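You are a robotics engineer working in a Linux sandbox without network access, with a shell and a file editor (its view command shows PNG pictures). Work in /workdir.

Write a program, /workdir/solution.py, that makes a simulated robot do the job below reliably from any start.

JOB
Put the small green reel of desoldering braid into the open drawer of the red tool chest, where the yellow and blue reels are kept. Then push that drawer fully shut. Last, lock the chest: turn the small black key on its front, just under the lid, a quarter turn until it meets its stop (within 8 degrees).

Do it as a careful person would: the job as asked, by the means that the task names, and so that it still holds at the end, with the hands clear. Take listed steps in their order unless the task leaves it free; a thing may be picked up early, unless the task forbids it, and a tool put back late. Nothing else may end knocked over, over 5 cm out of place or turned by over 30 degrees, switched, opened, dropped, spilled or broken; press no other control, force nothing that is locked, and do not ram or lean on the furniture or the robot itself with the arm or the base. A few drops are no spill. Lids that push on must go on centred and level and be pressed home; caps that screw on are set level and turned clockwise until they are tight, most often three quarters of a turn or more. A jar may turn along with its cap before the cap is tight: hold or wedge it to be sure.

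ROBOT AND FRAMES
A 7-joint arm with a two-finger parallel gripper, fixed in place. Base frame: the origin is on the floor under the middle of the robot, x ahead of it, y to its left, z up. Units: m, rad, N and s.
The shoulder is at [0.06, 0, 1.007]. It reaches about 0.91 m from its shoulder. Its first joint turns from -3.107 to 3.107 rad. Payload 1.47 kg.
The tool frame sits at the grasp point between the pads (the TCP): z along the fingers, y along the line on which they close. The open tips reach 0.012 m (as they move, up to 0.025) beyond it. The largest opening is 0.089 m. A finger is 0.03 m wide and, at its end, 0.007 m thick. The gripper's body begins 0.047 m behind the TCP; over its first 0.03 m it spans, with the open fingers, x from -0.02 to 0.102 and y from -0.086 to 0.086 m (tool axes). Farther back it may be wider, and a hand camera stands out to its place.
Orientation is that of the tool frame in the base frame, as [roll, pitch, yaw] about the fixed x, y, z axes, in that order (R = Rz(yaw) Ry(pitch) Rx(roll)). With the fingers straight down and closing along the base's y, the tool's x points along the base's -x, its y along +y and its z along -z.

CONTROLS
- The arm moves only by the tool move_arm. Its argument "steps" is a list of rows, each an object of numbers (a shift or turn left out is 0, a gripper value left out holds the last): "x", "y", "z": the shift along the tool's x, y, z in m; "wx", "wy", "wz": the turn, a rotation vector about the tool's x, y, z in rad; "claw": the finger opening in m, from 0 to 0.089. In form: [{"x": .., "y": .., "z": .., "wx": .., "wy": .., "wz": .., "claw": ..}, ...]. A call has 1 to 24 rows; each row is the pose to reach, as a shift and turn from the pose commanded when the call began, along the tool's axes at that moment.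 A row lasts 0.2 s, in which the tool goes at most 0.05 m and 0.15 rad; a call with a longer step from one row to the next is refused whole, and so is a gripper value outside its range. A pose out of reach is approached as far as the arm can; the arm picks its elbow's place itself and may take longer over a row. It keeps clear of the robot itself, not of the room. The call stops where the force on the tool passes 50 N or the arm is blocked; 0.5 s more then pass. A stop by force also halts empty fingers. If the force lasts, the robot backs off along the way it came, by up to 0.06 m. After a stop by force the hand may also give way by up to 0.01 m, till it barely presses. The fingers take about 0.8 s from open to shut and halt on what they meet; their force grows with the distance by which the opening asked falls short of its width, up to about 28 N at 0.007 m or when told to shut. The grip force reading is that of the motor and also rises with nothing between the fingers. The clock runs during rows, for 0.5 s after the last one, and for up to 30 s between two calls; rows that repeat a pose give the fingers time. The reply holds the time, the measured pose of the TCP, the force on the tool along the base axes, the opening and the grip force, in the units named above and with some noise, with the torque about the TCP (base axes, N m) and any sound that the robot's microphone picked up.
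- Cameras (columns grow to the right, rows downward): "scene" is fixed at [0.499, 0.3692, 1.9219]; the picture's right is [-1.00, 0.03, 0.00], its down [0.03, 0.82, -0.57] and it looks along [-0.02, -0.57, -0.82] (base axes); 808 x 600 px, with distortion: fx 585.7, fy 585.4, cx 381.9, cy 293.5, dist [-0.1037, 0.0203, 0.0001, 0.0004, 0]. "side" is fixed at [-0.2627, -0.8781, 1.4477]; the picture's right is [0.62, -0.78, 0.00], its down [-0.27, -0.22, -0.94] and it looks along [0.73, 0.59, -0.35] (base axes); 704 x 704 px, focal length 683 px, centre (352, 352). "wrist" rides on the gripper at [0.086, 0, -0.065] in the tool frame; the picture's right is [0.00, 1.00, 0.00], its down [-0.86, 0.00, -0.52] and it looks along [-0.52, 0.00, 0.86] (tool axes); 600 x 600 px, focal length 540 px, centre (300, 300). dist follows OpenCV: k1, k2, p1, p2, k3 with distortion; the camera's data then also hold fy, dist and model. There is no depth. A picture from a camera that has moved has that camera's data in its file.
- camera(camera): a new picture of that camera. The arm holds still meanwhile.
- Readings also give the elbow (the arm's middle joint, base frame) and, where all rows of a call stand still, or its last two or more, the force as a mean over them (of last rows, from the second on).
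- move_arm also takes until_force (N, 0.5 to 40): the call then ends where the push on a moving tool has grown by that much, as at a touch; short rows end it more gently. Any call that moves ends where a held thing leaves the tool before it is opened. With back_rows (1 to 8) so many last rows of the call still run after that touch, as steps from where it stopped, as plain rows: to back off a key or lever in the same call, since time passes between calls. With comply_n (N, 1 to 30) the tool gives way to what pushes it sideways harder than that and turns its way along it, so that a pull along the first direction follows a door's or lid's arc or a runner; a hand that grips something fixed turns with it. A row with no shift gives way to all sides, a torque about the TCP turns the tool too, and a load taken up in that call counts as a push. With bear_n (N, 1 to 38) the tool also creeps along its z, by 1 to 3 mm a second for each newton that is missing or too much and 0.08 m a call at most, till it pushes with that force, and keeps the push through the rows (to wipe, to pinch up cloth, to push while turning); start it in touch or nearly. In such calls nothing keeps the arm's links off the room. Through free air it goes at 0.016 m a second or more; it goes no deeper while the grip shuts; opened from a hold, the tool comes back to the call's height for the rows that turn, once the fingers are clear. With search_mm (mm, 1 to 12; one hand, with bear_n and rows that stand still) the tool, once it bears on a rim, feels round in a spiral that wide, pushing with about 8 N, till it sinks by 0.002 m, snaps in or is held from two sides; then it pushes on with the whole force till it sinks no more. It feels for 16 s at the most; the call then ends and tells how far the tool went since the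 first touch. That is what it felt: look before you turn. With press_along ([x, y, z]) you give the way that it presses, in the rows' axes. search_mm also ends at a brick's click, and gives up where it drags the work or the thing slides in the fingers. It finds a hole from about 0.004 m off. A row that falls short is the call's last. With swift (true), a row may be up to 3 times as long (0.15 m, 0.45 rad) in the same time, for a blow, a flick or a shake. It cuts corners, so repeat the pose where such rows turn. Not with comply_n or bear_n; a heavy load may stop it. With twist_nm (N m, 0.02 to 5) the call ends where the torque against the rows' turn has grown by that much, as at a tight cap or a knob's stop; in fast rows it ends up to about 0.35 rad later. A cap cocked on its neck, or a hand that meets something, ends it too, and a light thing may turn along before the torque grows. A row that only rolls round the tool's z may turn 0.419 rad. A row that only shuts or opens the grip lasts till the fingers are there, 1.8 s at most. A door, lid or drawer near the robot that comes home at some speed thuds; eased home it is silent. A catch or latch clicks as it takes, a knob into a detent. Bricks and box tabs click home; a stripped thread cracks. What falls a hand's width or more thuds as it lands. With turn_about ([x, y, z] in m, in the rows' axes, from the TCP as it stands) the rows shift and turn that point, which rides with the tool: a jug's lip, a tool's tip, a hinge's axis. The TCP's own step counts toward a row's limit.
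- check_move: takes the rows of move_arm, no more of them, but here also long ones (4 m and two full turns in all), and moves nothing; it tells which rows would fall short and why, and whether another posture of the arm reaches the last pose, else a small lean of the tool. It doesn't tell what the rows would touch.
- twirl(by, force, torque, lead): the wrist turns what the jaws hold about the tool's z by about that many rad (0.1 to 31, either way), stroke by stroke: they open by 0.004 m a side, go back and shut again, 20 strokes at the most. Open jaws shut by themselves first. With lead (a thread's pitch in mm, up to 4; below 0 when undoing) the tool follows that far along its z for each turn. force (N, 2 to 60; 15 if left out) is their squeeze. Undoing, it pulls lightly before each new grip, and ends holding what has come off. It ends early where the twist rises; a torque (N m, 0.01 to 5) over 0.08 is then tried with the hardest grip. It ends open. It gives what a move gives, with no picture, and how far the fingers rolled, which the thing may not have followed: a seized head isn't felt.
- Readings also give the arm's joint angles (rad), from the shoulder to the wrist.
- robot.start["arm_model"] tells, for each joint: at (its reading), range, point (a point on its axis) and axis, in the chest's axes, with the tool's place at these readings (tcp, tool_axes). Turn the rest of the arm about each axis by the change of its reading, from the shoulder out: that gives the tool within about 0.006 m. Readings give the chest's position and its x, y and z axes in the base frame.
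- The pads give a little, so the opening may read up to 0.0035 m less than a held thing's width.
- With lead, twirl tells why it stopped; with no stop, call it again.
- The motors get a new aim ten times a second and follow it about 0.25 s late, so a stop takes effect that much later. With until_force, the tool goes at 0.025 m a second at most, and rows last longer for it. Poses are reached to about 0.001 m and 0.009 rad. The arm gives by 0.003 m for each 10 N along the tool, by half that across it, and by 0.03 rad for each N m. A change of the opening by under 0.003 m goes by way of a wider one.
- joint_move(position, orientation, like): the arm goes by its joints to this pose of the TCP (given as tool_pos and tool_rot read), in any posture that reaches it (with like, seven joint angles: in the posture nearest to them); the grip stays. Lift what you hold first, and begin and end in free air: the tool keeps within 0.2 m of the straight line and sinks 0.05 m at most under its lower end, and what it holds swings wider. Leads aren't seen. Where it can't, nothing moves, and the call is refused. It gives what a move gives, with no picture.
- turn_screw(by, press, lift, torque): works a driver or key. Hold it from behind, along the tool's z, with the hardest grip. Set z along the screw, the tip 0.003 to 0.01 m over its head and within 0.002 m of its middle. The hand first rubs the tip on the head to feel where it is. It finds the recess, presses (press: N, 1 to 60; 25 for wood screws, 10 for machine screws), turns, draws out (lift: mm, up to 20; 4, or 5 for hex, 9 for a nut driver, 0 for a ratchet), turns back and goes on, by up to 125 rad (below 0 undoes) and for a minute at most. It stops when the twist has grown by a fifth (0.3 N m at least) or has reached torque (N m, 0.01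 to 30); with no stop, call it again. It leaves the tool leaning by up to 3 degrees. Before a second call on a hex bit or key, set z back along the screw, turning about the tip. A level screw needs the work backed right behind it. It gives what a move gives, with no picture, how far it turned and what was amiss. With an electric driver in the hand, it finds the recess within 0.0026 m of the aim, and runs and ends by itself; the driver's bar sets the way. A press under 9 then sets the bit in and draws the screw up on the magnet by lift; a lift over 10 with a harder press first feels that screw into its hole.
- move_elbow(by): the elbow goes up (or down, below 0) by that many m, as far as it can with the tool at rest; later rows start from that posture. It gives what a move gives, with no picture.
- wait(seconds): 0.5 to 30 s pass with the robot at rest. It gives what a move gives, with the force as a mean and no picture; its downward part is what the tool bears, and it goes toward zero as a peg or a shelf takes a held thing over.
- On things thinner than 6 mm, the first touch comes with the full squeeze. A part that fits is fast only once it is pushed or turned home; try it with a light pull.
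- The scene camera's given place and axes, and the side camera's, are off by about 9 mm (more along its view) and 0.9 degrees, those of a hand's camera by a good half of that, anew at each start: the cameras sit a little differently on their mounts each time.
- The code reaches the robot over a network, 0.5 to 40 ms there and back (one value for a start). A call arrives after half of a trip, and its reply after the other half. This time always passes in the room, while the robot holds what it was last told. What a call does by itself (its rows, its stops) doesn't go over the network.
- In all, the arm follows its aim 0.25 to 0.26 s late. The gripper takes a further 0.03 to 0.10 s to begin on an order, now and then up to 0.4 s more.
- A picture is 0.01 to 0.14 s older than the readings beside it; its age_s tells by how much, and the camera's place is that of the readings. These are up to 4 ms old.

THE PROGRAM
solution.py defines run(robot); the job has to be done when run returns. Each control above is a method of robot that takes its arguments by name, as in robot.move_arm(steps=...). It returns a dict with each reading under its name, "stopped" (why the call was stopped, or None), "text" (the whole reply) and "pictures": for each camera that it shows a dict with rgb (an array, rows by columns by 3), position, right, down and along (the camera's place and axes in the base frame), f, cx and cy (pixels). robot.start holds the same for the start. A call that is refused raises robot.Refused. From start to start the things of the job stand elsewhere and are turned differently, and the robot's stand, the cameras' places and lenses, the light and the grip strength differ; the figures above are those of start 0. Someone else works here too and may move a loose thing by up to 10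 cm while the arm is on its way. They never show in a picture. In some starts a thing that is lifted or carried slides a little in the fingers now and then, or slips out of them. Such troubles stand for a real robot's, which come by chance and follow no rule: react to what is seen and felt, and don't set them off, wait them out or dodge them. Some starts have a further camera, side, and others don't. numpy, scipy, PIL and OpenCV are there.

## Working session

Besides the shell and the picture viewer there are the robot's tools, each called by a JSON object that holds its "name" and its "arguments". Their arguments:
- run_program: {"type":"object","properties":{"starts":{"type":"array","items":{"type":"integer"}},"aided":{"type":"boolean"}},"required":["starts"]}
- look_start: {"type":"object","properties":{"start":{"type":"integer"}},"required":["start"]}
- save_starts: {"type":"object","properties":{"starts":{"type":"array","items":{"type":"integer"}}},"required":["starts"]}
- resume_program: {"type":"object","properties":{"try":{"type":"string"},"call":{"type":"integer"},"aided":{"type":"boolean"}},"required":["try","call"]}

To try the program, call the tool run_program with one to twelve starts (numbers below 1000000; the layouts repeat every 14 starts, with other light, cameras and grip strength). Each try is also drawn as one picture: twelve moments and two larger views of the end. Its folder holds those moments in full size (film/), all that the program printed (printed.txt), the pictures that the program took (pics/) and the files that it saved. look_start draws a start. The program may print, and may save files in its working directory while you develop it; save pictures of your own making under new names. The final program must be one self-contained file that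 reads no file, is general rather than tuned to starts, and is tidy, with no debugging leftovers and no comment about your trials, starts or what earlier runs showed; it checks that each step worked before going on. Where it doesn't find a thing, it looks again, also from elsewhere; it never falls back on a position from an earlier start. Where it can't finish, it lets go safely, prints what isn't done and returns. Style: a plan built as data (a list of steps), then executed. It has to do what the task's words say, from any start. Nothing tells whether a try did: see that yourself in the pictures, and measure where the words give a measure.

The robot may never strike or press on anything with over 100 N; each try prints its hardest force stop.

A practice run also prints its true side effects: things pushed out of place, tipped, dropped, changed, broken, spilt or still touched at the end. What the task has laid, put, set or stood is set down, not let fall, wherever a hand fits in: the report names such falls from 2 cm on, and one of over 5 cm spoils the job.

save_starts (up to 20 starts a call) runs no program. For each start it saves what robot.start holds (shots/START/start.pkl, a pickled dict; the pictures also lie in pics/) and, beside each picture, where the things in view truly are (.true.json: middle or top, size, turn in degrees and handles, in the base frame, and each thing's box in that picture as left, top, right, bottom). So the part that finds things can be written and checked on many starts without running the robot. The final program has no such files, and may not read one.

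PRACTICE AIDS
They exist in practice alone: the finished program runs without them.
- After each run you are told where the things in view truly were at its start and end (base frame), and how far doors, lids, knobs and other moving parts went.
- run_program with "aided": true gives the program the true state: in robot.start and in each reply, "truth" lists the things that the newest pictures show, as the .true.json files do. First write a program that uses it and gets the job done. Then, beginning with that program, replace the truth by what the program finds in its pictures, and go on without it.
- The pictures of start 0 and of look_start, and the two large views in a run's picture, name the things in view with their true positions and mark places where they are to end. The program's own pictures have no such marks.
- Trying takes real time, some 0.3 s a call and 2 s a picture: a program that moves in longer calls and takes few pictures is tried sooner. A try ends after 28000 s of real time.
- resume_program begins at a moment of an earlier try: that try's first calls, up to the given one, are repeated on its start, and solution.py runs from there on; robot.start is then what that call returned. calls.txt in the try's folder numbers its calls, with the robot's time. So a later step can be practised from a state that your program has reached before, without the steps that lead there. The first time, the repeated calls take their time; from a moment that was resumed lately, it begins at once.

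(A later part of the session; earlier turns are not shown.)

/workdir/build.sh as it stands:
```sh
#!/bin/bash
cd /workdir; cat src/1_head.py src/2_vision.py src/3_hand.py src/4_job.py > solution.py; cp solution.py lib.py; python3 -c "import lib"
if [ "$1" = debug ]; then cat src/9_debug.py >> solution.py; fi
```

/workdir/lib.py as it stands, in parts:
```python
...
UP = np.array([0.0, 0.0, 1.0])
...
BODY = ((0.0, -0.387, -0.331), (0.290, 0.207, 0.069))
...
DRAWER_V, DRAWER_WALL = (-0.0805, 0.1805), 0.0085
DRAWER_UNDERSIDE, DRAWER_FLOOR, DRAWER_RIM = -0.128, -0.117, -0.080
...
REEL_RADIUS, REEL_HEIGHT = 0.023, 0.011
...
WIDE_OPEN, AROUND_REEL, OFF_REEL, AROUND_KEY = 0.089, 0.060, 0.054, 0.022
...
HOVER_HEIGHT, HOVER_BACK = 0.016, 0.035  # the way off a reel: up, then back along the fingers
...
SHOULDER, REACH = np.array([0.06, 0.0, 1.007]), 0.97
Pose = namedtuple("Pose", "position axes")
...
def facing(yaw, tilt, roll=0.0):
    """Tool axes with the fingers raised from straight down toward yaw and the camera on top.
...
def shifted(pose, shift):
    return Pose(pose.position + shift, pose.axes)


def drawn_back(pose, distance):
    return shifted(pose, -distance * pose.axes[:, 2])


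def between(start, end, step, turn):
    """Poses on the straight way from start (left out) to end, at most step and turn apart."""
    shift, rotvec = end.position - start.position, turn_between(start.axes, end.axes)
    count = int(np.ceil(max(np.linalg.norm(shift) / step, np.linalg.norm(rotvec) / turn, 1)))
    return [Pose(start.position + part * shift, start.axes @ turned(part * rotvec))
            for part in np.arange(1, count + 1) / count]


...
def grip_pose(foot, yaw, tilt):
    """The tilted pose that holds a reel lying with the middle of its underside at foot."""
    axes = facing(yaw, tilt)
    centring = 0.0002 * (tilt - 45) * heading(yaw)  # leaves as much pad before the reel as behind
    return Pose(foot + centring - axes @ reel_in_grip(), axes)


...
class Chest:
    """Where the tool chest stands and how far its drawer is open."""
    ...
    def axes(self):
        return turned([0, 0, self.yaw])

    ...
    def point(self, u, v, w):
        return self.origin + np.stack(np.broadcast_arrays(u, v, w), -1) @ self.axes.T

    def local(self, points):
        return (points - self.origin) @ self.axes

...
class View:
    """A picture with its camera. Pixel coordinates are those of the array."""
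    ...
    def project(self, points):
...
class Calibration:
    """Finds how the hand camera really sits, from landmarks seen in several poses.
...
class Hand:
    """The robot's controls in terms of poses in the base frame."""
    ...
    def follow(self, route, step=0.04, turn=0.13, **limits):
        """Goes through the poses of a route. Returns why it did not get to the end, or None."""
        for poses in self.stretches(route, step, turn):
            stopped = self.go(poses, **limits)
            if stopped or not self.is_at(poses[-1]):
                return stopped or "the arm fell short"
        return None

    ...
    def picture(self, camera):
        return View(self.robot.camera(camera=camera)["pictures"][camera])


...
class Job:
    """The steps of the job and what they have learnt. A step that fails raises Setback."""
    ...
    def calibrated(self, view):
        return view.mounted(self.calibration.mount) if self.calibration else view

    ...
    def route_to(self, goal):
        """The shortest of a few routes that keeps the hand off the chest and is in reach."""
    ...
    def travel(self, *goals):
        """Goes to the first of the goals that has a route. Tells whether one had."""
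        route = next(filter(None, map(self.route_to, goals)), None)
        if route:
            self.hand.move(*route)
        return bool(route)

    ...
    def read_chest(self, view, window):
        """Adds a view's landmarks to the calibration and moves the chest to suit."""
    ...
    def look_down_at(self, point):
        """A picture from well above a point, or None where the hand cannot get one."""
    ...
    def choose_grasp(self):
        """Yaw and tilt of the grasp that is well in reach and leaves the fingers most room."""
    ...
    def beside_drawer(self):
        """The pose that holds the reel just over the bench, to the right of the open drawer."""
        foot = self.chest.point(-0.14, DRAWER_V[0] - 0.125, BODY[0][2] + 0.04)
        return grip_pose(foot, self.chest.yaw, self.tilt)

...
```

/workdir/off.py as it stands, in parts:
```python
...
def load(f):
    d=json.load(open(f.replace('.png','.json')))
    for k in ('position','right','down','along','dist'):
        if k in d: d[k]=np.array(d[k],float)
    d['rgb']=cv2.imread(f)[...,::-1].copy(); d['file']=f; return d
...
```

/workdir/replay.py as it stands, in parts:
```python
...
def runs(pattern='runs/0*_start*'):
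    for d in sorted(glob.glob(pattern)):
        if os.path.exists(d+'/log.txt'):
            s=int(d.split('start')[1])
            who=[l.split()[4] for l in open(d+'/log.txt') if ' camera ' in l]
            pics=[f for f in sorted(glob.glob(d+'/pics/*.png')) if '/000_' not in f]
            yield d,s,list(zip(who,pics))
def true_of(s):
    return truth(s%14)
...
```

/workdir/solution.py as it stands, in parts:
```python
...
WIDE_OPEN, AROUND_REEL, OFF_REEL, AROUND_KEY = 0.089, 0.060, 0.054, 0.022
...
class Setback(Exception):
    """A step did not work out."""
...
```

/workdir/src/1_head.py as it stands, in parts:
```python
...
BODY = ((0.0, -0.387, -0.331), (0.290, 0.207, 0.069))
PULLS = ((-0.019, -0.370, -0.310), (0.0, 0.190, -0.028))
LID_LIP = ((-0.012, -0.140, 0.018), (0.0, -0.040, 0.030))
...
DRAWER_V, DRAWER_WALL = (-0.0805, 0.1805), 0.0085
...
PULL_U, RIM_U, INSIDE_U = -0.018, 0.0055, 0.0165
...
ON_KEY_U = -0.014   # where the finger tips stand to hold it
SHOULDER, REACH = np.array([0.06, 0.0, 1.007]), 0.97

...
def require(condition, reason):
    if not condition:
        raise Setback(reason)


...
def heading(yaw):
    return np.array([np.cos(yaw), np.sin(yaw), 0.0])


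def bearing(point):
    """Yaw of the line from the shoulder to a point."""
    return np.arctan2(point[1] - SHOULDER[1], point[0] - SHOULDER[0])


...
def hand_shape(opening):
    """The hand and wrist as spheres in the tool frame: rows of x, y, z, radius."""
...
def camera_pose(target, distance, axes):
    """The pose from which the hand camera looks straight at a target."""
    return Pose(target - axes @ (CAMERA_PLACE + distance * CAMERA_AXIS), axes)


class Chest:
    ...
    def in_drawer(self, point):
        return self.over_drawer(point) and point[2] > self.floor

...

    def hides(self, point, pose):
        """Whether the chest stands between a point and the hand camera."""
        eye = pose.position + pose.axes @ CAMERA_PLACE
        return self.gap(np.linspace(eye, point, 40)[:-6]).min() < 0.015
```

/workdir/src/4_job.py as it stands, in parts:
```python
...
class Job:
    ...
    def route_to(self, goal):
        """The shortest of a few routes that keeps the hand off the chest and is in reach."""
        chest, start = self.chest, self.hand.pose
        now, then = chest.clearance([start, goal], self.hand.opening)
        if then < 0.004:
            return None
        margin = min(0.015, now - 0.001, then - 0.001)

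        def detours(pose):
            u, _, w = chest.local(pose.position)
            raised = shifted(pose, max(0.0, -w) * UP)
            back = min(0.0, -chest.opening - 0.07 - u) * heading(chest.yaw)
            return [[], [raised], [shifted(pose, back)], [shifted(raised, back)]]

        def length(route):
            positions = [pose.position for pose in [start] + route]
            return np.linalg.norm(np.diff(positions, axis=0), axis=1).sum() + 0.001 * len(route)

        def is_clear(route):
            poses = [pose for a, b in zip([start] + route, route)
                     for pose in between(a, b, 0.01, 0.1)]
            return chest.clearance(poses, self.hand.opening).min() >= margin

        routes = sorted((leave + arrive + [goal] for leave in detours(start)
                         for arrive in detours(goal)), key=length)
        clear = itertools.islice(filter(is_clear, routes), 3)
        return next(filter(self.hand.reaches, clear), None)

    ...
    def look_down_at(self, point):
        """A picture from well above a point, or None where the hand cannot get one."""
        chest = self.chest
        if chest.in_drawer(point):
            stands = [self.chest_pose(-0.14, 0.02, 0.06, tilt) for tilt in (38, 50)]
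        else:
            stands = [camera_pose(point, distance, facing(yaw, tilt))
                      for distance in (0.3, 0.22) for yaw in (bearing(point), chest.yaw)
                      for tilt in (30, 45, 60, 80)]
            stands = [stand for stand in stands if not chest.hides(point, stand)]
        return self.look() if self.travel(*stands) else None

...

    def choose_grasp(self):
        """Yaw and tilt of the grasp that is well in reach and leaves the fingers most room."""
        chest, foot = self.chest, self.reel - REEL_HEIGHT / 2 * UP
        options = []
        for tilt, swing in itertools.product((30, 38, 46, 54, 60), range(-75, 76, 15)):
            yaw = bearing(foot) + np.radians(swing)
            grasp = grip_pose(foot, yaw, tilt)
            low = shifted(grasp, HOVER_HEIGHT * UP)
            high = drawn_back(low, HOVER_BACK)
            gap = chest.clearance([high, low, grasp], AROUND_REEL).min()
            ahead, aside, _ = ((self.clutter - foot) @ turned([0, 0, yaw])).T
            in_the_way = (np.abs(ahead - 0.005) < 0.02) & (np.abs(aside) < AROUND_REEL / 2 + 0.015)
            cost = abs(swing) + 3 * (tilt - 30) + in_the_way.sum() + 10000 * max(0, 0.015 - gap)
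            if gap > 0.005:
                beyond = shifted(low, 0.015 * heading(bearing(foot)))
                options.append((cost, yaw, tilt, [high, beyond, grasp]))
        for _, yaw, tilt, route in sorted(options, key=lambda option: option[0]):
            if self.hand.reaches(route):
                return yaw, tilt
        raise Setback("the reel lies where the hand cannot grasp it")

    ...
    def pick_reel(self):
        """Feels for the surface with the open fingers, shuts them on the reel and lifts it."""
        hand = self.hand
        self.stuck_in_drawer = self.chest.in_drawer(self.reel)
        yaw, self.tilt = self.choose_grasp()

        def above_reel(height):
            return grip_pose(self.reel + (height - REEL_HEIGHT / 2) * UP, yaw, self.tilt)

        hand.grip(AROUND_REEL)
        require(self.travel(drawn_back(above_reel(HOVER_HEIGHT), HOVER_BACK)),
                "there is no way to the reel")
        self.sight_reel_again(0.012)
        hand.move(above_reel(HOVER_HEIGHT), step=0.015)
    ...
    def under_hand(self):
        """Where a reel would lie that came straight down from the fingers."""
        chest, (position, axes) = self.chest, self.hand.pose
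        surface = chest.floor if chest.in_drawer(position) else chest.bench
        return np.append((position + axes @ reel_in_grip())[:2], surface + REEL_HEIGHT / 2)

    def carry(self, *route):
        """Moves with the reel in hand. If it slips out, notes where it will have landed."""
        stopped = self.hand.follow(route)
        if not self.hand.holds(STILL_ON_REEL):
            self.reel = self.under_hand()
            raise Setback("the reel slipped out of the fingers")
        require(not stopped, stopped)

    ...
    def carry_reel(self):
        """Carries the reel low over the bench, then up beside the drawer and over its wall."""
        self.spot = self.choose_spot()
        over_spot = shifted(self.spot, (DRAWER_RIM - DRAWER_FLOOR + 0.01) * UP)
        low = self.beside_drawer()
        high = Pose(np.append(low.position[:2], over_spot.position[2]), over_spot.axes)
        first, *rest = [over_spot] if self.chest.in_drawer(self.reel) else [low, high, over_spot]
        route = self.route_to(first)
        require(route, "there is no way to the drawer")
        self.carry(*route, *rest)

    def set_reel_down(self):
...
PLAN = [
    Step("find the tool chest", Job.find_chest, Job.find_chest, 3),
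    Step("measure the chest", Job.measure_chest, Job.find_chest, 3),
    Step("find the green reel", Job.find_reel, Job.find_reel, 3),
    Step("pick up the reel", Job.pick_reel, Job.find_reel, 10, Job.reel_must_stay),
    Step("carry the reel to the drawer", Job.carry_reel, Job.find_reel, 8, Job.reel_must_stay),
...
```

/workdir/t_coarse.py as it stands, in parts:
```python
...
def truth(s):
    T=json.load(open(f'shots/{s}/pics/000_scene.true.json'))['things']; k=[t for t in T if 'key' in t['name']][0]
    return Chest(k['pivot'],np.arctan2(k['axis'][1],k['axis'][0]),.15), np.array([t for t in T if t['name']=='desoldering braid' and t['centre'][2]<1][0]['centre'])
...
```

```bash
cd /workdir && ./build.sh && cat > t_routes.py <<'E'
"""Offline: for reels all over the bench, can the planner look, approach and carry? Reach is only roughly modelled."""
import sys, numpy as np, lib
from lib import *
from t_coarse import truth
class FakeHand:
    def __init__(s,pose): s.pose=pose; s.opening=WIDE_OPEN
    def reaches(s,route):
        return all(0.2<np.linalg.norm((p.position-0.22*p.axes[:,2]-SHOULDER))<0.70 for p in route)
    def move(s,*r,**k): s.pose=r[-1]
    def grip(s,o): s.opening=o
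class R: start={'pictures':{}}
def test(layout,u,v,origin):
    tc,_=truth(layout); j=Job(R); j.chest=c=Chest(tc.origin,tc.yaw,.15); j.tilt=30
    j.look=lambda:True; j.clutter=np.zeros((0,3)); j.reel=c.point(u,v,BODY[0][2]+REEL_HEIGHT/2)
    start={'over':grip_pose(c.point(-.08,-.02,DRAWER_RIM+.01),c.yaw,30),'low':j.beside_drawer()}[origin]
    j.hand=FakeHand(start)
    if not j.look_down_at(j.reel): return 'L'
    j.hand.grip(AROUND_REEL)
    try:
        if hasattr(j,'approach_reel'): yaw,tilt=j.approach_reel()
        else:
            yaw,tilt=j.choose_grasp()
            if not j.travel(drawn_back(shifted(grip_pose(j.reel-REEL_HEIGHT/2*UP,yaw,tilt),HOVER_HEIGHT*UP),HOVER_BACK)): return 'W'
    except Setback: return 'G'
    j.tilt=tilt; j.hand.grip(.044)
    if not j.route_to(j.beside_drawer()): return 'C'
    return '.' if tilt<=38 else str(tilt//10)
if __name__=='__main__':
    from multiprocessing import Pool
    V=np.arange(.3,-.61,-.03); U=np.arange(-.03,-.26,-.02)
    with Pool(4) as p:
        for layout in map(int,sys.argv[1:]):
            res={o:np.array(p.starmap(test,[(layout,u,v,o) for u in U for v in V])).reshape(len(U),-1) for o in ('over','low')}
            print('layout',layout)
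            for i,u in enumerate(U): print(f'{u:.2f}',''.join(res['over'][i]),' ',''.join(res['low'][i]))
E
time python3 t_routes.py 12 10 8
```

```text
layout 12
-0.03 .C46LLLLLLLLLGGGGGGGGGG6.....45   .C46LLLGGGGGGGGGGGGGGGG6.....45
-0.05 .C.5LLLLLLLLLL5555555555......4   .C.565LLLLL5665555555555......4
-0.07 .CC4CLLLLLLLC654444444........4   .CC4CLLLLLLLC654444444........4
-0.09 .CC4WWWWWWWWWW4................   .CC4WWWWWWWWWW4................
-0.11 .CC4WWWWWWWWWWW................   .CC4WWWWWWWWWWW................
-0.13 .C..WWWWWWWWWW.................   .C..WWWWWWWWWW.................
-0.15 .CC.5WWWWWWW55W................   .CC.5WWWWWWW55W................
-0.17 ..CW444444444W.................   ..CW444444444W.................
-0.19 ...W444444444W.................   ...W444444444W.................
-0.21 ...CWWWWWWWWWW.................   ...CWWWWWWWWWW.................
-0.23 ...............................   ...............................
-0.25 ...............................   ...............................
layout 10
-0.03 .C46GGLLLLLLGGGGGGGGGGG5....455   .C46GGLGGGGGGGGGGGGGGGG5....455
-0.05 .C.56LLLLLLLL65555555555.....45   .C.56555CC55665555555555.....45
-0.07 .CC46666LL6666544444444......44   .CC46666LL6666544444444......44
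-0.09 .CC46666WW6666................4   .CC46666WW6666................4
-0.11 .CC46666WW6666W...............4   .CC46666WW6666W...............4
-0.13 .C..6666WW6666W................   .C..6666WW6666W................
-0.15 .CC.5555555555W................   .CC.5555555555W................
-0.17 ..CW444444444W.................   ..CW444444444W.................
-0.19 ...W444444444W.................   ...W444444444W.................
-0.21 ...CWWWWWWWWWW.................   ...CWWWWWWWWWW.................
-0.23 ...............................   ...............................
-0.25 ...............................   ...............................
layout 8
-0.03 .C46GGGGGGGGGGGGGGGGGGGG5556GGG   .C46GGGGGGGGGGGGGGGGGGGG5556GGG
-0.05 .C.5655566555555555555554455GGG   .C.5655566555555555555554455GGG
-0.07 .CC46666666666544444444...456GG   .CC46666666666544444444...456GG
-0.09 .CC46666666666............4456G   .CC46666666666............4456G
-0.11 .CC466666666664............445G   .CC466666666664............445G
-0.13 .CC.6666666666W.............456   .CC.6666666666W.............456
-0.15 .CC.5555555555...............45   .CC.5555555555...............45
-0.17 ..CW444444444W...............45   ..CW444444444W...............45
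-0.19 ...W444444444W................4   ...W444444444W................4
-0.21 ...WWWWWWWWWWW................4   ...WWWWWWWWWWW................4
-0.23 ...............................   ...............................
-0.25 ...............................   ...............................
real	0m40.227s
user	1m13.776s
sys	0m0.265s
```

```bash
cd /workdir && cp lib.py solution.py && cat >> solution.py <<'E'


def run(robot):
    hand = Hand(robot)
    chest = Chest([0.502, 0.356, 1.232], np.radians(45), 0.148)
    low = grip_pose(chest.point(-0.14, DRAWER_V[0] - 0.125, BODY[0][2] + 0.04), chest.yaw, 30)
    over = Pose(np.array([0.4595, 0.2796, 1.1872]), facing(np.radians(30), 30))
    high = Pose(np.append(low.position[:2], over.position[2]), over.axes)
    print("before", hand.opening, [len(between(a, b, .04, .13)) for a, b in ((hand.pose, low), (low, high), (high, over))])
    print(hand.follow([low, high]), hand.opening, hand.reading["clock"])
    hand.picture("wrist")
    for pose in between(high, over, 0.03, 1):
        print(hand.follow([pose]), chest.local(hand.pose.position).round(3), hand.opening, hand.reading["wrist_force"], hand.reading.get("heard"))
E
```

```text
(no output)
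```

{"name": "resume_program", "arguments": {"try": "runs/019_start208", "call": 32}}

```text
start 208: the program ran to its end; ended at 50 s after 9 calls; force stops 0; side effects: none; picture: runs/021_start208/film.png
truly, at the start (base frame, m): desoldering braid middle [0.733, -0.245, 0.905], turned -55.0 degrees; inside of the tool chest braid drawer top [0.462, 0.388, 1.114], turned -45.0 degrees; tool chest braid drawer middle [0.441, 0.367, 1.122], slid to 0.15 (shut 0.0, open 0.212); tool chest lock key middle [0.492, 0.347, 1.231], turned to 0.0 degrees (shut 0.0, open 90.0); desoldering braid middle [0.368, 0.41, 1.119], turned -51.0 degrees; desoldering braid middle [0.429, 0.355, 1.119], turned -35.0 degrees; desoldering braid middle [0.494, 0.424, 1.119], turned -39.0 degrees
truly, at the end (base frame, m): desoldering braid middle [0.517, 0.168, 0.905], turned -21.0 degrees; inside of the tool chest braid drawer top [0.462, 0.388, 1.114], turned -45.0 degrees; tool chest braid drawer middle [0.441, 0.367, 1.122], slid to 0.15 (shut 0.0, open 0.212); tool chest lock key middle [0.492, 0.347, 1.231], turned to 0.0 degrees (shut 0.0, open 90.0); desoldering braid middle [0.429, 0.355, 1.119], turned -35.0 degrees; desoldering braid middle [0.494, 0.424, 1.119], turned -39.0 degrees; desoldering braid middle [0.368, 0.41, 1.119], turned -51.0 degrees; tool chest tweezers drawer middle [0.547, 0.474, 1.171], slid to 0.0 (shut 0.0, open 0.212); tool chest drivers drawer middle [0.645, 0.372, 1.067], slid to 0.0 (shut 0.0, open 0.212); flux pen middle [0.705, 0.23, 1.171], turned -40.0 degrees; tool chest lid middle [0.669, 0.397, 1.29], turned to -0.0 degrees (shut 0.0, open 95.0); tool chest boards drawer middle [0.645, 0.372, 1.006],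 slid to 0.0 (shut 0.0, open 0.212); tool chest flux drawer middle [0.746, 0.275, 1.171], slid to 0.0 (shut 0.0, open 0.212); tool chest stubs drawer middle [0.746, 0.275, 1.122], slid to 0.0 (shut 0.0, open 0.212); tool chest spools drawer middle [0.644, 0.372, 0.941], slid to 0.0 (shut 0.0, open 0.212); flux pen middle [0.251, 0.363, 0.908], turned 35.0 degrees
truly, parts that move: tool chest braid drawer slides from 0 (shut) to 212 (open) mm: 150 at the start, 150 to 150 on the way, 150 at the end; tool chest lock key turns from 0 (shut) to 90 (open) degrees: 0 at the start, 0 to 0 on the way, 0 at the end; tool chest lid turns from 0 (shut) to 95 (open) degrees: -0 at the start, -0 to -0 on the way, -0 at the end; tool chest tweezers drawer slides from 0 (shut) to 212 (open) mm: 0 at the start, 0 to 0 on the way, 0 at the end; tool chest drivers drawer slides from 0 (shut) to 212 (open) mm: 0 at the start, 0 to 0 on the way, 0 at the end; tool chest flux drawer slides from 0 (shut) to 212 (open) mm: 0 at the start, 0 to 0 on the way, 0 at the end; tool chest stubs drawer slides from 0 (shut) to 212 (open) mm: 0 at the start, 0 to 0 on the way, 0 at the end; tool chest boards drawer slides from 0 (shut) to 212 (open) mm: 0 at the start, 0 to 0 on the way, 0 at the end
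before 0.0439 [10, 6, 5]
None 0.0439 41.8
None [-0.133 -0.18  -0.045] 0.0439 [-0.6, -0.5, 0.1] None
None [-0.125 -0.154 -0.045] 0.0439 [-0.5, 0.3, -0.7] None
stopped in row 3: the held thing left the tool; the commanded pose is now the measured one [-0.118 -0.127 -0.045] 0.0 [0.1, -0.1, -0.3] thud
None [-0.109 -0.102 -0.045] 0.0 [0.5, -0.1, 0.6] None
None [-0.1   -0.076 -0.045] 0.0 [-0.1, -0.1, -0.2] None
None [-0.093 -0.051 -0.045] 0.0 [-0.3, -0.2, -0.1] None
None [-0.084 -0.023 -0.044] 0.0 [0.1, 0.1, -0.3] None
```

```bash
cd /workdir && ./build.sh && python3 - <<'E'
from replay import *
T=[]
for d,s,P in runs('runs/01[01]_start*'):
    tc,_=true_of(s)
    M=[View(load(f)) for w,f in P if 'measure_chest' in w][-5:]
    if len(M)<5: continue
    j=Job(R); j.chest=c=Chest(tc.point(.004,.003,0),tc.yaw+.01,.15); j.calibration=Calibration(c.origin)
    for v in M: j.read_chest(v,.02)
    for w,f in P:
        v=j.calibrated(View(load(f))); e=c.local(v.position); p=v.project(c.point(-.019,e[1],-.277))
        if e[2]<-.12 and 50<p[0]<550 and 60<p[1]<540 and e[0]<0 and e[1]>-.37:
            im=np.clip(v.rgb,0,255).astype(np.uint8).copy()
            for (u,w_),col in (((-.019,-.277),(0,255,0)),((-.019,-.255),(0,255,255)),((0,-.331),(255,255,0))):
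                q=v.project(c.point(u,np.linspace(e[1]-.05,e[1]+.05,2),w_)); cv2.line(im,tuple(map(int,q[0])),tuple(map(int,q[1])),col,1)
            T.append(im); print(f,e.round(2).tolist())
cv2.imwrite('v/a.png',np.hstack([T[0],T[-1]])[...,::-1])
E
```

```text
runs/010_start13/pics/068_wrist.png [-0.16, -0.04, -0.17]
runs/010_start13/pics/082_wrist.png [-0.15, 0.05, -0.17]
runs/010_start13/pics/084_wrist.png [-0.12, 0.05, -0.19]
runs/010_start6/pics/067_wrist.png [-0.15, -0.03, -0.17]
runs/010_start6/pics/070_wrist.png [-0.12, -0.03, -0.18]
```

View /workdir/v/a.png

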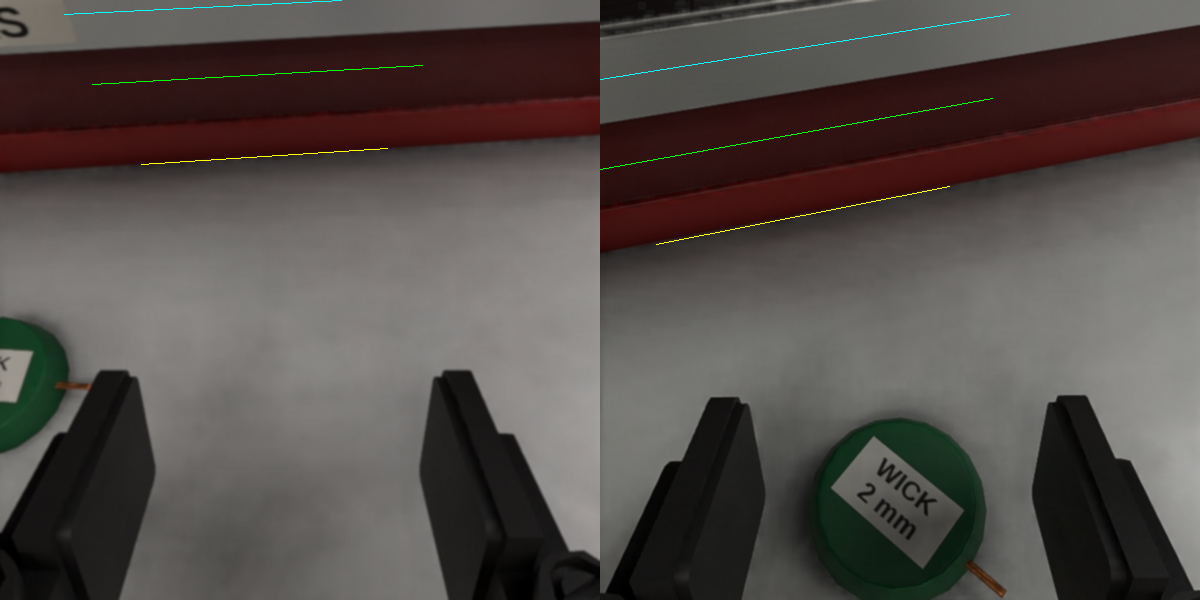

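```bash
cd /workdir && python3 - <<'E'
def sub(path, old, new, n=1):
    s=open(path).read(); assert s.count(old)==n,(path,old,s.count(old)); open(path,'w').write(s.replace(old,new))
H='src/1_head.py'; J='src/4_job.py'
sub(H,'PULLS = ((-0.019, -0.370, -0.310),','PULLS = ((-0.019, -0.370, -0.272),')
sub(H,'''SHOULDER, REACH =''','''LEAST_GAP = 0.004   # between the hand and the chest
SHOULDER, REACH =''')
sub(H,'''    def hides(self, point, pose):''','''    def ways_round(self, pose, opening):
        """Shifts that take the whole hand above, before or beside the open drawer."""
        shape = hand_shape(opening)
        centres = self.local(pose.position + shape[:, :3] @ pose.axes.T)
        front, left = (centres[:, :2] + shape[:, 3:]).max(0) + 0.02
        up = max(0.0, self.origin[2] - pose.position[2]) * UP
        back = min(0.0, PULL_U - self.opening - front) * self.axes[:, 0]
        right = min(0.0, DRAWER_V[0] - DRAWER_WALL - left) * self.axes[:, 1]
        shifts = np.unique([up, back, right, up + back], axis=0)
        return shifts[shifts.any(axis=1)]

    def hides(self, point, pose):''')
sub(J,'''        if then < 0.004:''','''        if then < LEAST_GAP:''')
sub(J,'''            u, _, w = chest.local(pose.position)
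            raised = shifted(pose, max(0.0, -w) * UP)
            back = min(0.0, -chest.opening - 0.07 - u) * heading(chest.yaw)
            return [[], [raised], [shifted(pose, back)], [shifted(raised, back)]]
''','''            shifts = chest.ways_round(pose, self.hand.opening)
            return [[]] + [[shifted(pose, shift)] for shift in shifts]
''')
sub(J,'itertools.islice(filter(is_clear, routes), 3)','itertools.islice(filter(is_clear, routes), 5)')
sub(J,'''            stands = [camera_pose(point, distance, facing(yaw, tilt))
                      for distance in (0.3, 0.22) for yaw in (bearing(point), chest.yaw)
                      for tilt in (30, 45, 60, 80)]
''','''            yaws = (bearing(point), chest.yaw, chest.yaw + 0.8)
            stands = [camera_pose(point, distance, facing(yaw, tilt))
                      for distance in (0.3, 0.22) for yaw in yaws for tilt in (30, 45, 60, 80)]
''')
sub(J,'''    def choose_grasp(self):
        """Yaw and tilt of the grasp that is well in reach and leaves the fingers most room."""
''','''    def approach_reel(self):
        """Lines up for the grasp in reach that leaves most room; returns its yaw and tilt."""
''')
sub(J,'''            if gap > 0.005:''','''            if gap > LEAST_GAP:''')
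sub(J,'''            if self.hand.reaches(route):
                return yaw, tilt''','''            if self.hand.reaches(route) and self.travel(route[0]):
                return yaw, tilt''')
sub(J,'''        yaw, self.tilt = self.choose_grasp()
''','''        hand.grip(AROUND_REEL)
        yaw, self.tilt = self.approach_reel()
''')
sub(J,'''        hand.grip(AROUND_REEL)
        require(self.travel(drawn_back(above_reel(HOVER_HEIGHT), HOVER_BACK)),
                "there is no way to the reel")
''','')
sub(J,'''    def carry(self, *route):''','''    def carry(self, *route, **pace):''')
sub(J,'''        stopped = self.hand.follow(route)
''','''        stopped = self.hand.follow(route, **pace)
''')
sub(J,'''        """Carries the reel low over the bench, then up beside the drawer and over its wall."""''','''        """Carries the reel low over the bench, up beside the drawer and slowly over its wall."""''')
sub(J,'''        low = self.beside_drawer()
        high = Pose(np.append(low.position[:2], over_spot.position[2]), over_spot.axes)
        first, *rest = [over_spot] if self.chest.in_drawer(self.reel) else [low, high, over_spot]
        route = self.route_to(first)
        require(route, "there is no way to the drawer")
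        self.carry(*route, *rest)
''','''        if not self.chest.in_drawer(self.reel):
            low = self.beside_drawer()
            high = Pose(np.append(low.position[:2], over_spot.position[2]), over_spot.axes)
            route = self.route_to(low)
            require(route, "there is no way to the drawer")
            self.carry(*route, high)
        route = self.route_to(over_spot)
        require(route, "there is no way over the drawer")
        self.carry(*route, step=0.012)
''')
E
./build.sh && sed -i "s/    j.tilt=tilt; j.hand.grip(.044)/    j.tilt=tilt; j.hand.grip(.044)/" t_routes.py && time python3 t_routes.py 12 10 8
```

```text
layout 12
-0.03 ..46666666666666666666664....45   ..46666666666666666666664....45
-0.05 ...566666666665555555555......4   ...566666666665555555555......4
-0.07 ...46666666666544444444.......4   ...46666666666544444444.......4
-0.09 ...466666666664................   ...466666666664................
-0.11 ...46666666666.................   ...46666666666.................
-0.13 ....6666666666.................   ....6666666666.................
-0.15 ....5555555555.................   ....5555555555.................
-0.17 ....444444444..................   ....444444444..................
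-0.19 ....444444444..................   ....444444444..................
-0.21 ...............................   ...............................
-0.23 ...............................   ...............................
-0.25 ...............................   ...............................
layout 10
-0.03 ..46666666666666666666664...455   ..46666666666666666666664...455
-0.05 ...566666666665555555555.....45   ...566666666665555555555.....45
-0.07 ...46666666666544444444......44   ...46666666666544444444......44
-0.09 ...46666666666................4   ...46666666666................4
-0.11 ...46666666666................4   ...46666666666................4
-0.13 ....6666666666.................   ....6666666666.................
-0.15 ....5555555555.................   ....5555555555.................
-0.17 ....444444444..................   ....444444444..................
-0.19 ....444444444..................   ....444444444..................
-0.21 ...............................   ...............................
-0.23 ...............................   ...............................
-0.25 ...............................   ...............................
layout 8
-0.03 ..46666666666666666666665556GGG   ..46666666666666666666665556GGG
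-0.05 ...5666666666655555555554455GGG   ...5666666666655555555554455GGG
-0.07 ...46666666666544444444...456GG   ...46666666666544444444...456GG
-0.09 ...46666666666............4456G   ...46666666666............4456G
-0.11 ...466666666664............445G   ...466666666664............445G
-0.13 ....6666666666..............456   ....6666666666..............456
-0.15 ....5555555555...............45   ....5555555555...............45
-0.17 ....444444444................45   ....444444444................45
-0.19 ....444444444.................4   ....444444444.................4
-0.21 ..............................4   ..............................4
-0.23 ...............................   ...............................
-0.25 ...............................   ...............................
real	0m36.823s
user	1m10.509s
sys	0m0.251s
```

```bash
cd /workdir && python3 - <<'E'
def sub(path, old, new, n=1):
    s=open(path).read(); assert s.count(old)==n,(path,old,s.count(old)); open(path,'w').write(s.replace(old,new))
sub('src/4_job.py','''        if not self.chest.in_drawer(self.reel):
            low = self.beside_drawer()
            high = Pose(np.append(low.position[:2], over_spot.position[2]), over_spot.axes)
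            route = self.route_to(low)
            require(route, "there is no way to the drawer")
            self.carry(*route, high)
        route = self.route_to(over_spot)
        require(route, "there is no way over the drawer")
        self.carry(*route, step=0.012)
''','''        low = self.beside_drawer()
        high = Pose(np.append(low.position[:2], over_spot.position[2]), over_spot.axes)
        first, *rest = [over_spot] if self.chest.in_drawer(self.reel) else [low, high]
        route = self.route_to(first)
        require(route, "there is no way to the drawer")
        self.carry(*route, *rest)
        self.carry(over_spot, step=0.012)
''')
E
cat > src/9_scatter.py <<'E'


_left = list("TTTTHTTH")
_carry = Job.carry_reel
_out = open("scatter.txt", "w")
_print = print
def print(*a):
    _print(*a, file=_out, flush=True)

def _scatter(self):
    if not _left:
        return _carry(self)
    hand, chest = self.hand, self.chest
    rng = np.random.default_rng(int(hand.reading["clock"] * 1000))
    kind = _left.pop(0)
    low = self.beside_drawer()
    route = self.route_to(low)
    require(route, "HARNESS no way to the drawer")
    if kind == "T":
        self.carry(*route)
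        for _ in range(50):
            u, v = rng.uniform(-0.215, -0.03), rng.uniform(-0.3, 0.11)
            if u < -0.08 and v < -0.13:
                continue
            goal = grip_pose(chest.point(u, v, BODY[0][2] + 0.013), chest.yaw, 58)
            route = self.route_to(goal)
            if route:
                break
        self.carry(*route)
        hand.grip(OFF_REEL)
        hand.move(drawn_back(hand.pose, 0.04))
        print("LAID", round(u, 3), round(v, 3))
        self.travel(grip_pose(chest.point(-0.12, -0.14, DRAWER_RIM + 0.015), chest.yaw, 30))
    else:
        high = grip_pose(chest.point(-0.14, DRAWER_V[0] - 0.125, DRAWER_RIM + 0.01), chest.yaw, self.tilt)
        over = grip_pose(chest.point(-0.12, DRAWER_V[0] - 0.02, DRAWER_RIM + 0.012), chest.yaw, self.tilt)
        self.carry(*route, high)
        rows = hand.rows(between(hand.pose, over, 0.012, 0.1))
        k = int(rng.integers(1, len(rows) - 1))
        for row in rows[k:]:
            row["claw"] = OFF_REEL
        hand.reading = hand.robot.move_arm(steps=rows)
        print("DROPPED at row", k, "of", len(rows))
    self.reel = self.under_hand()
    raise Setback("harness")
PLAN[4] = PLAN[4]._replace(action=_scatter, tries=30)
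E
./build.sh debug && cat src/9_scatter.py >> solution.py && python3 -c "import solution"; rm -f scatter.txt
```

```text
(no output)
```

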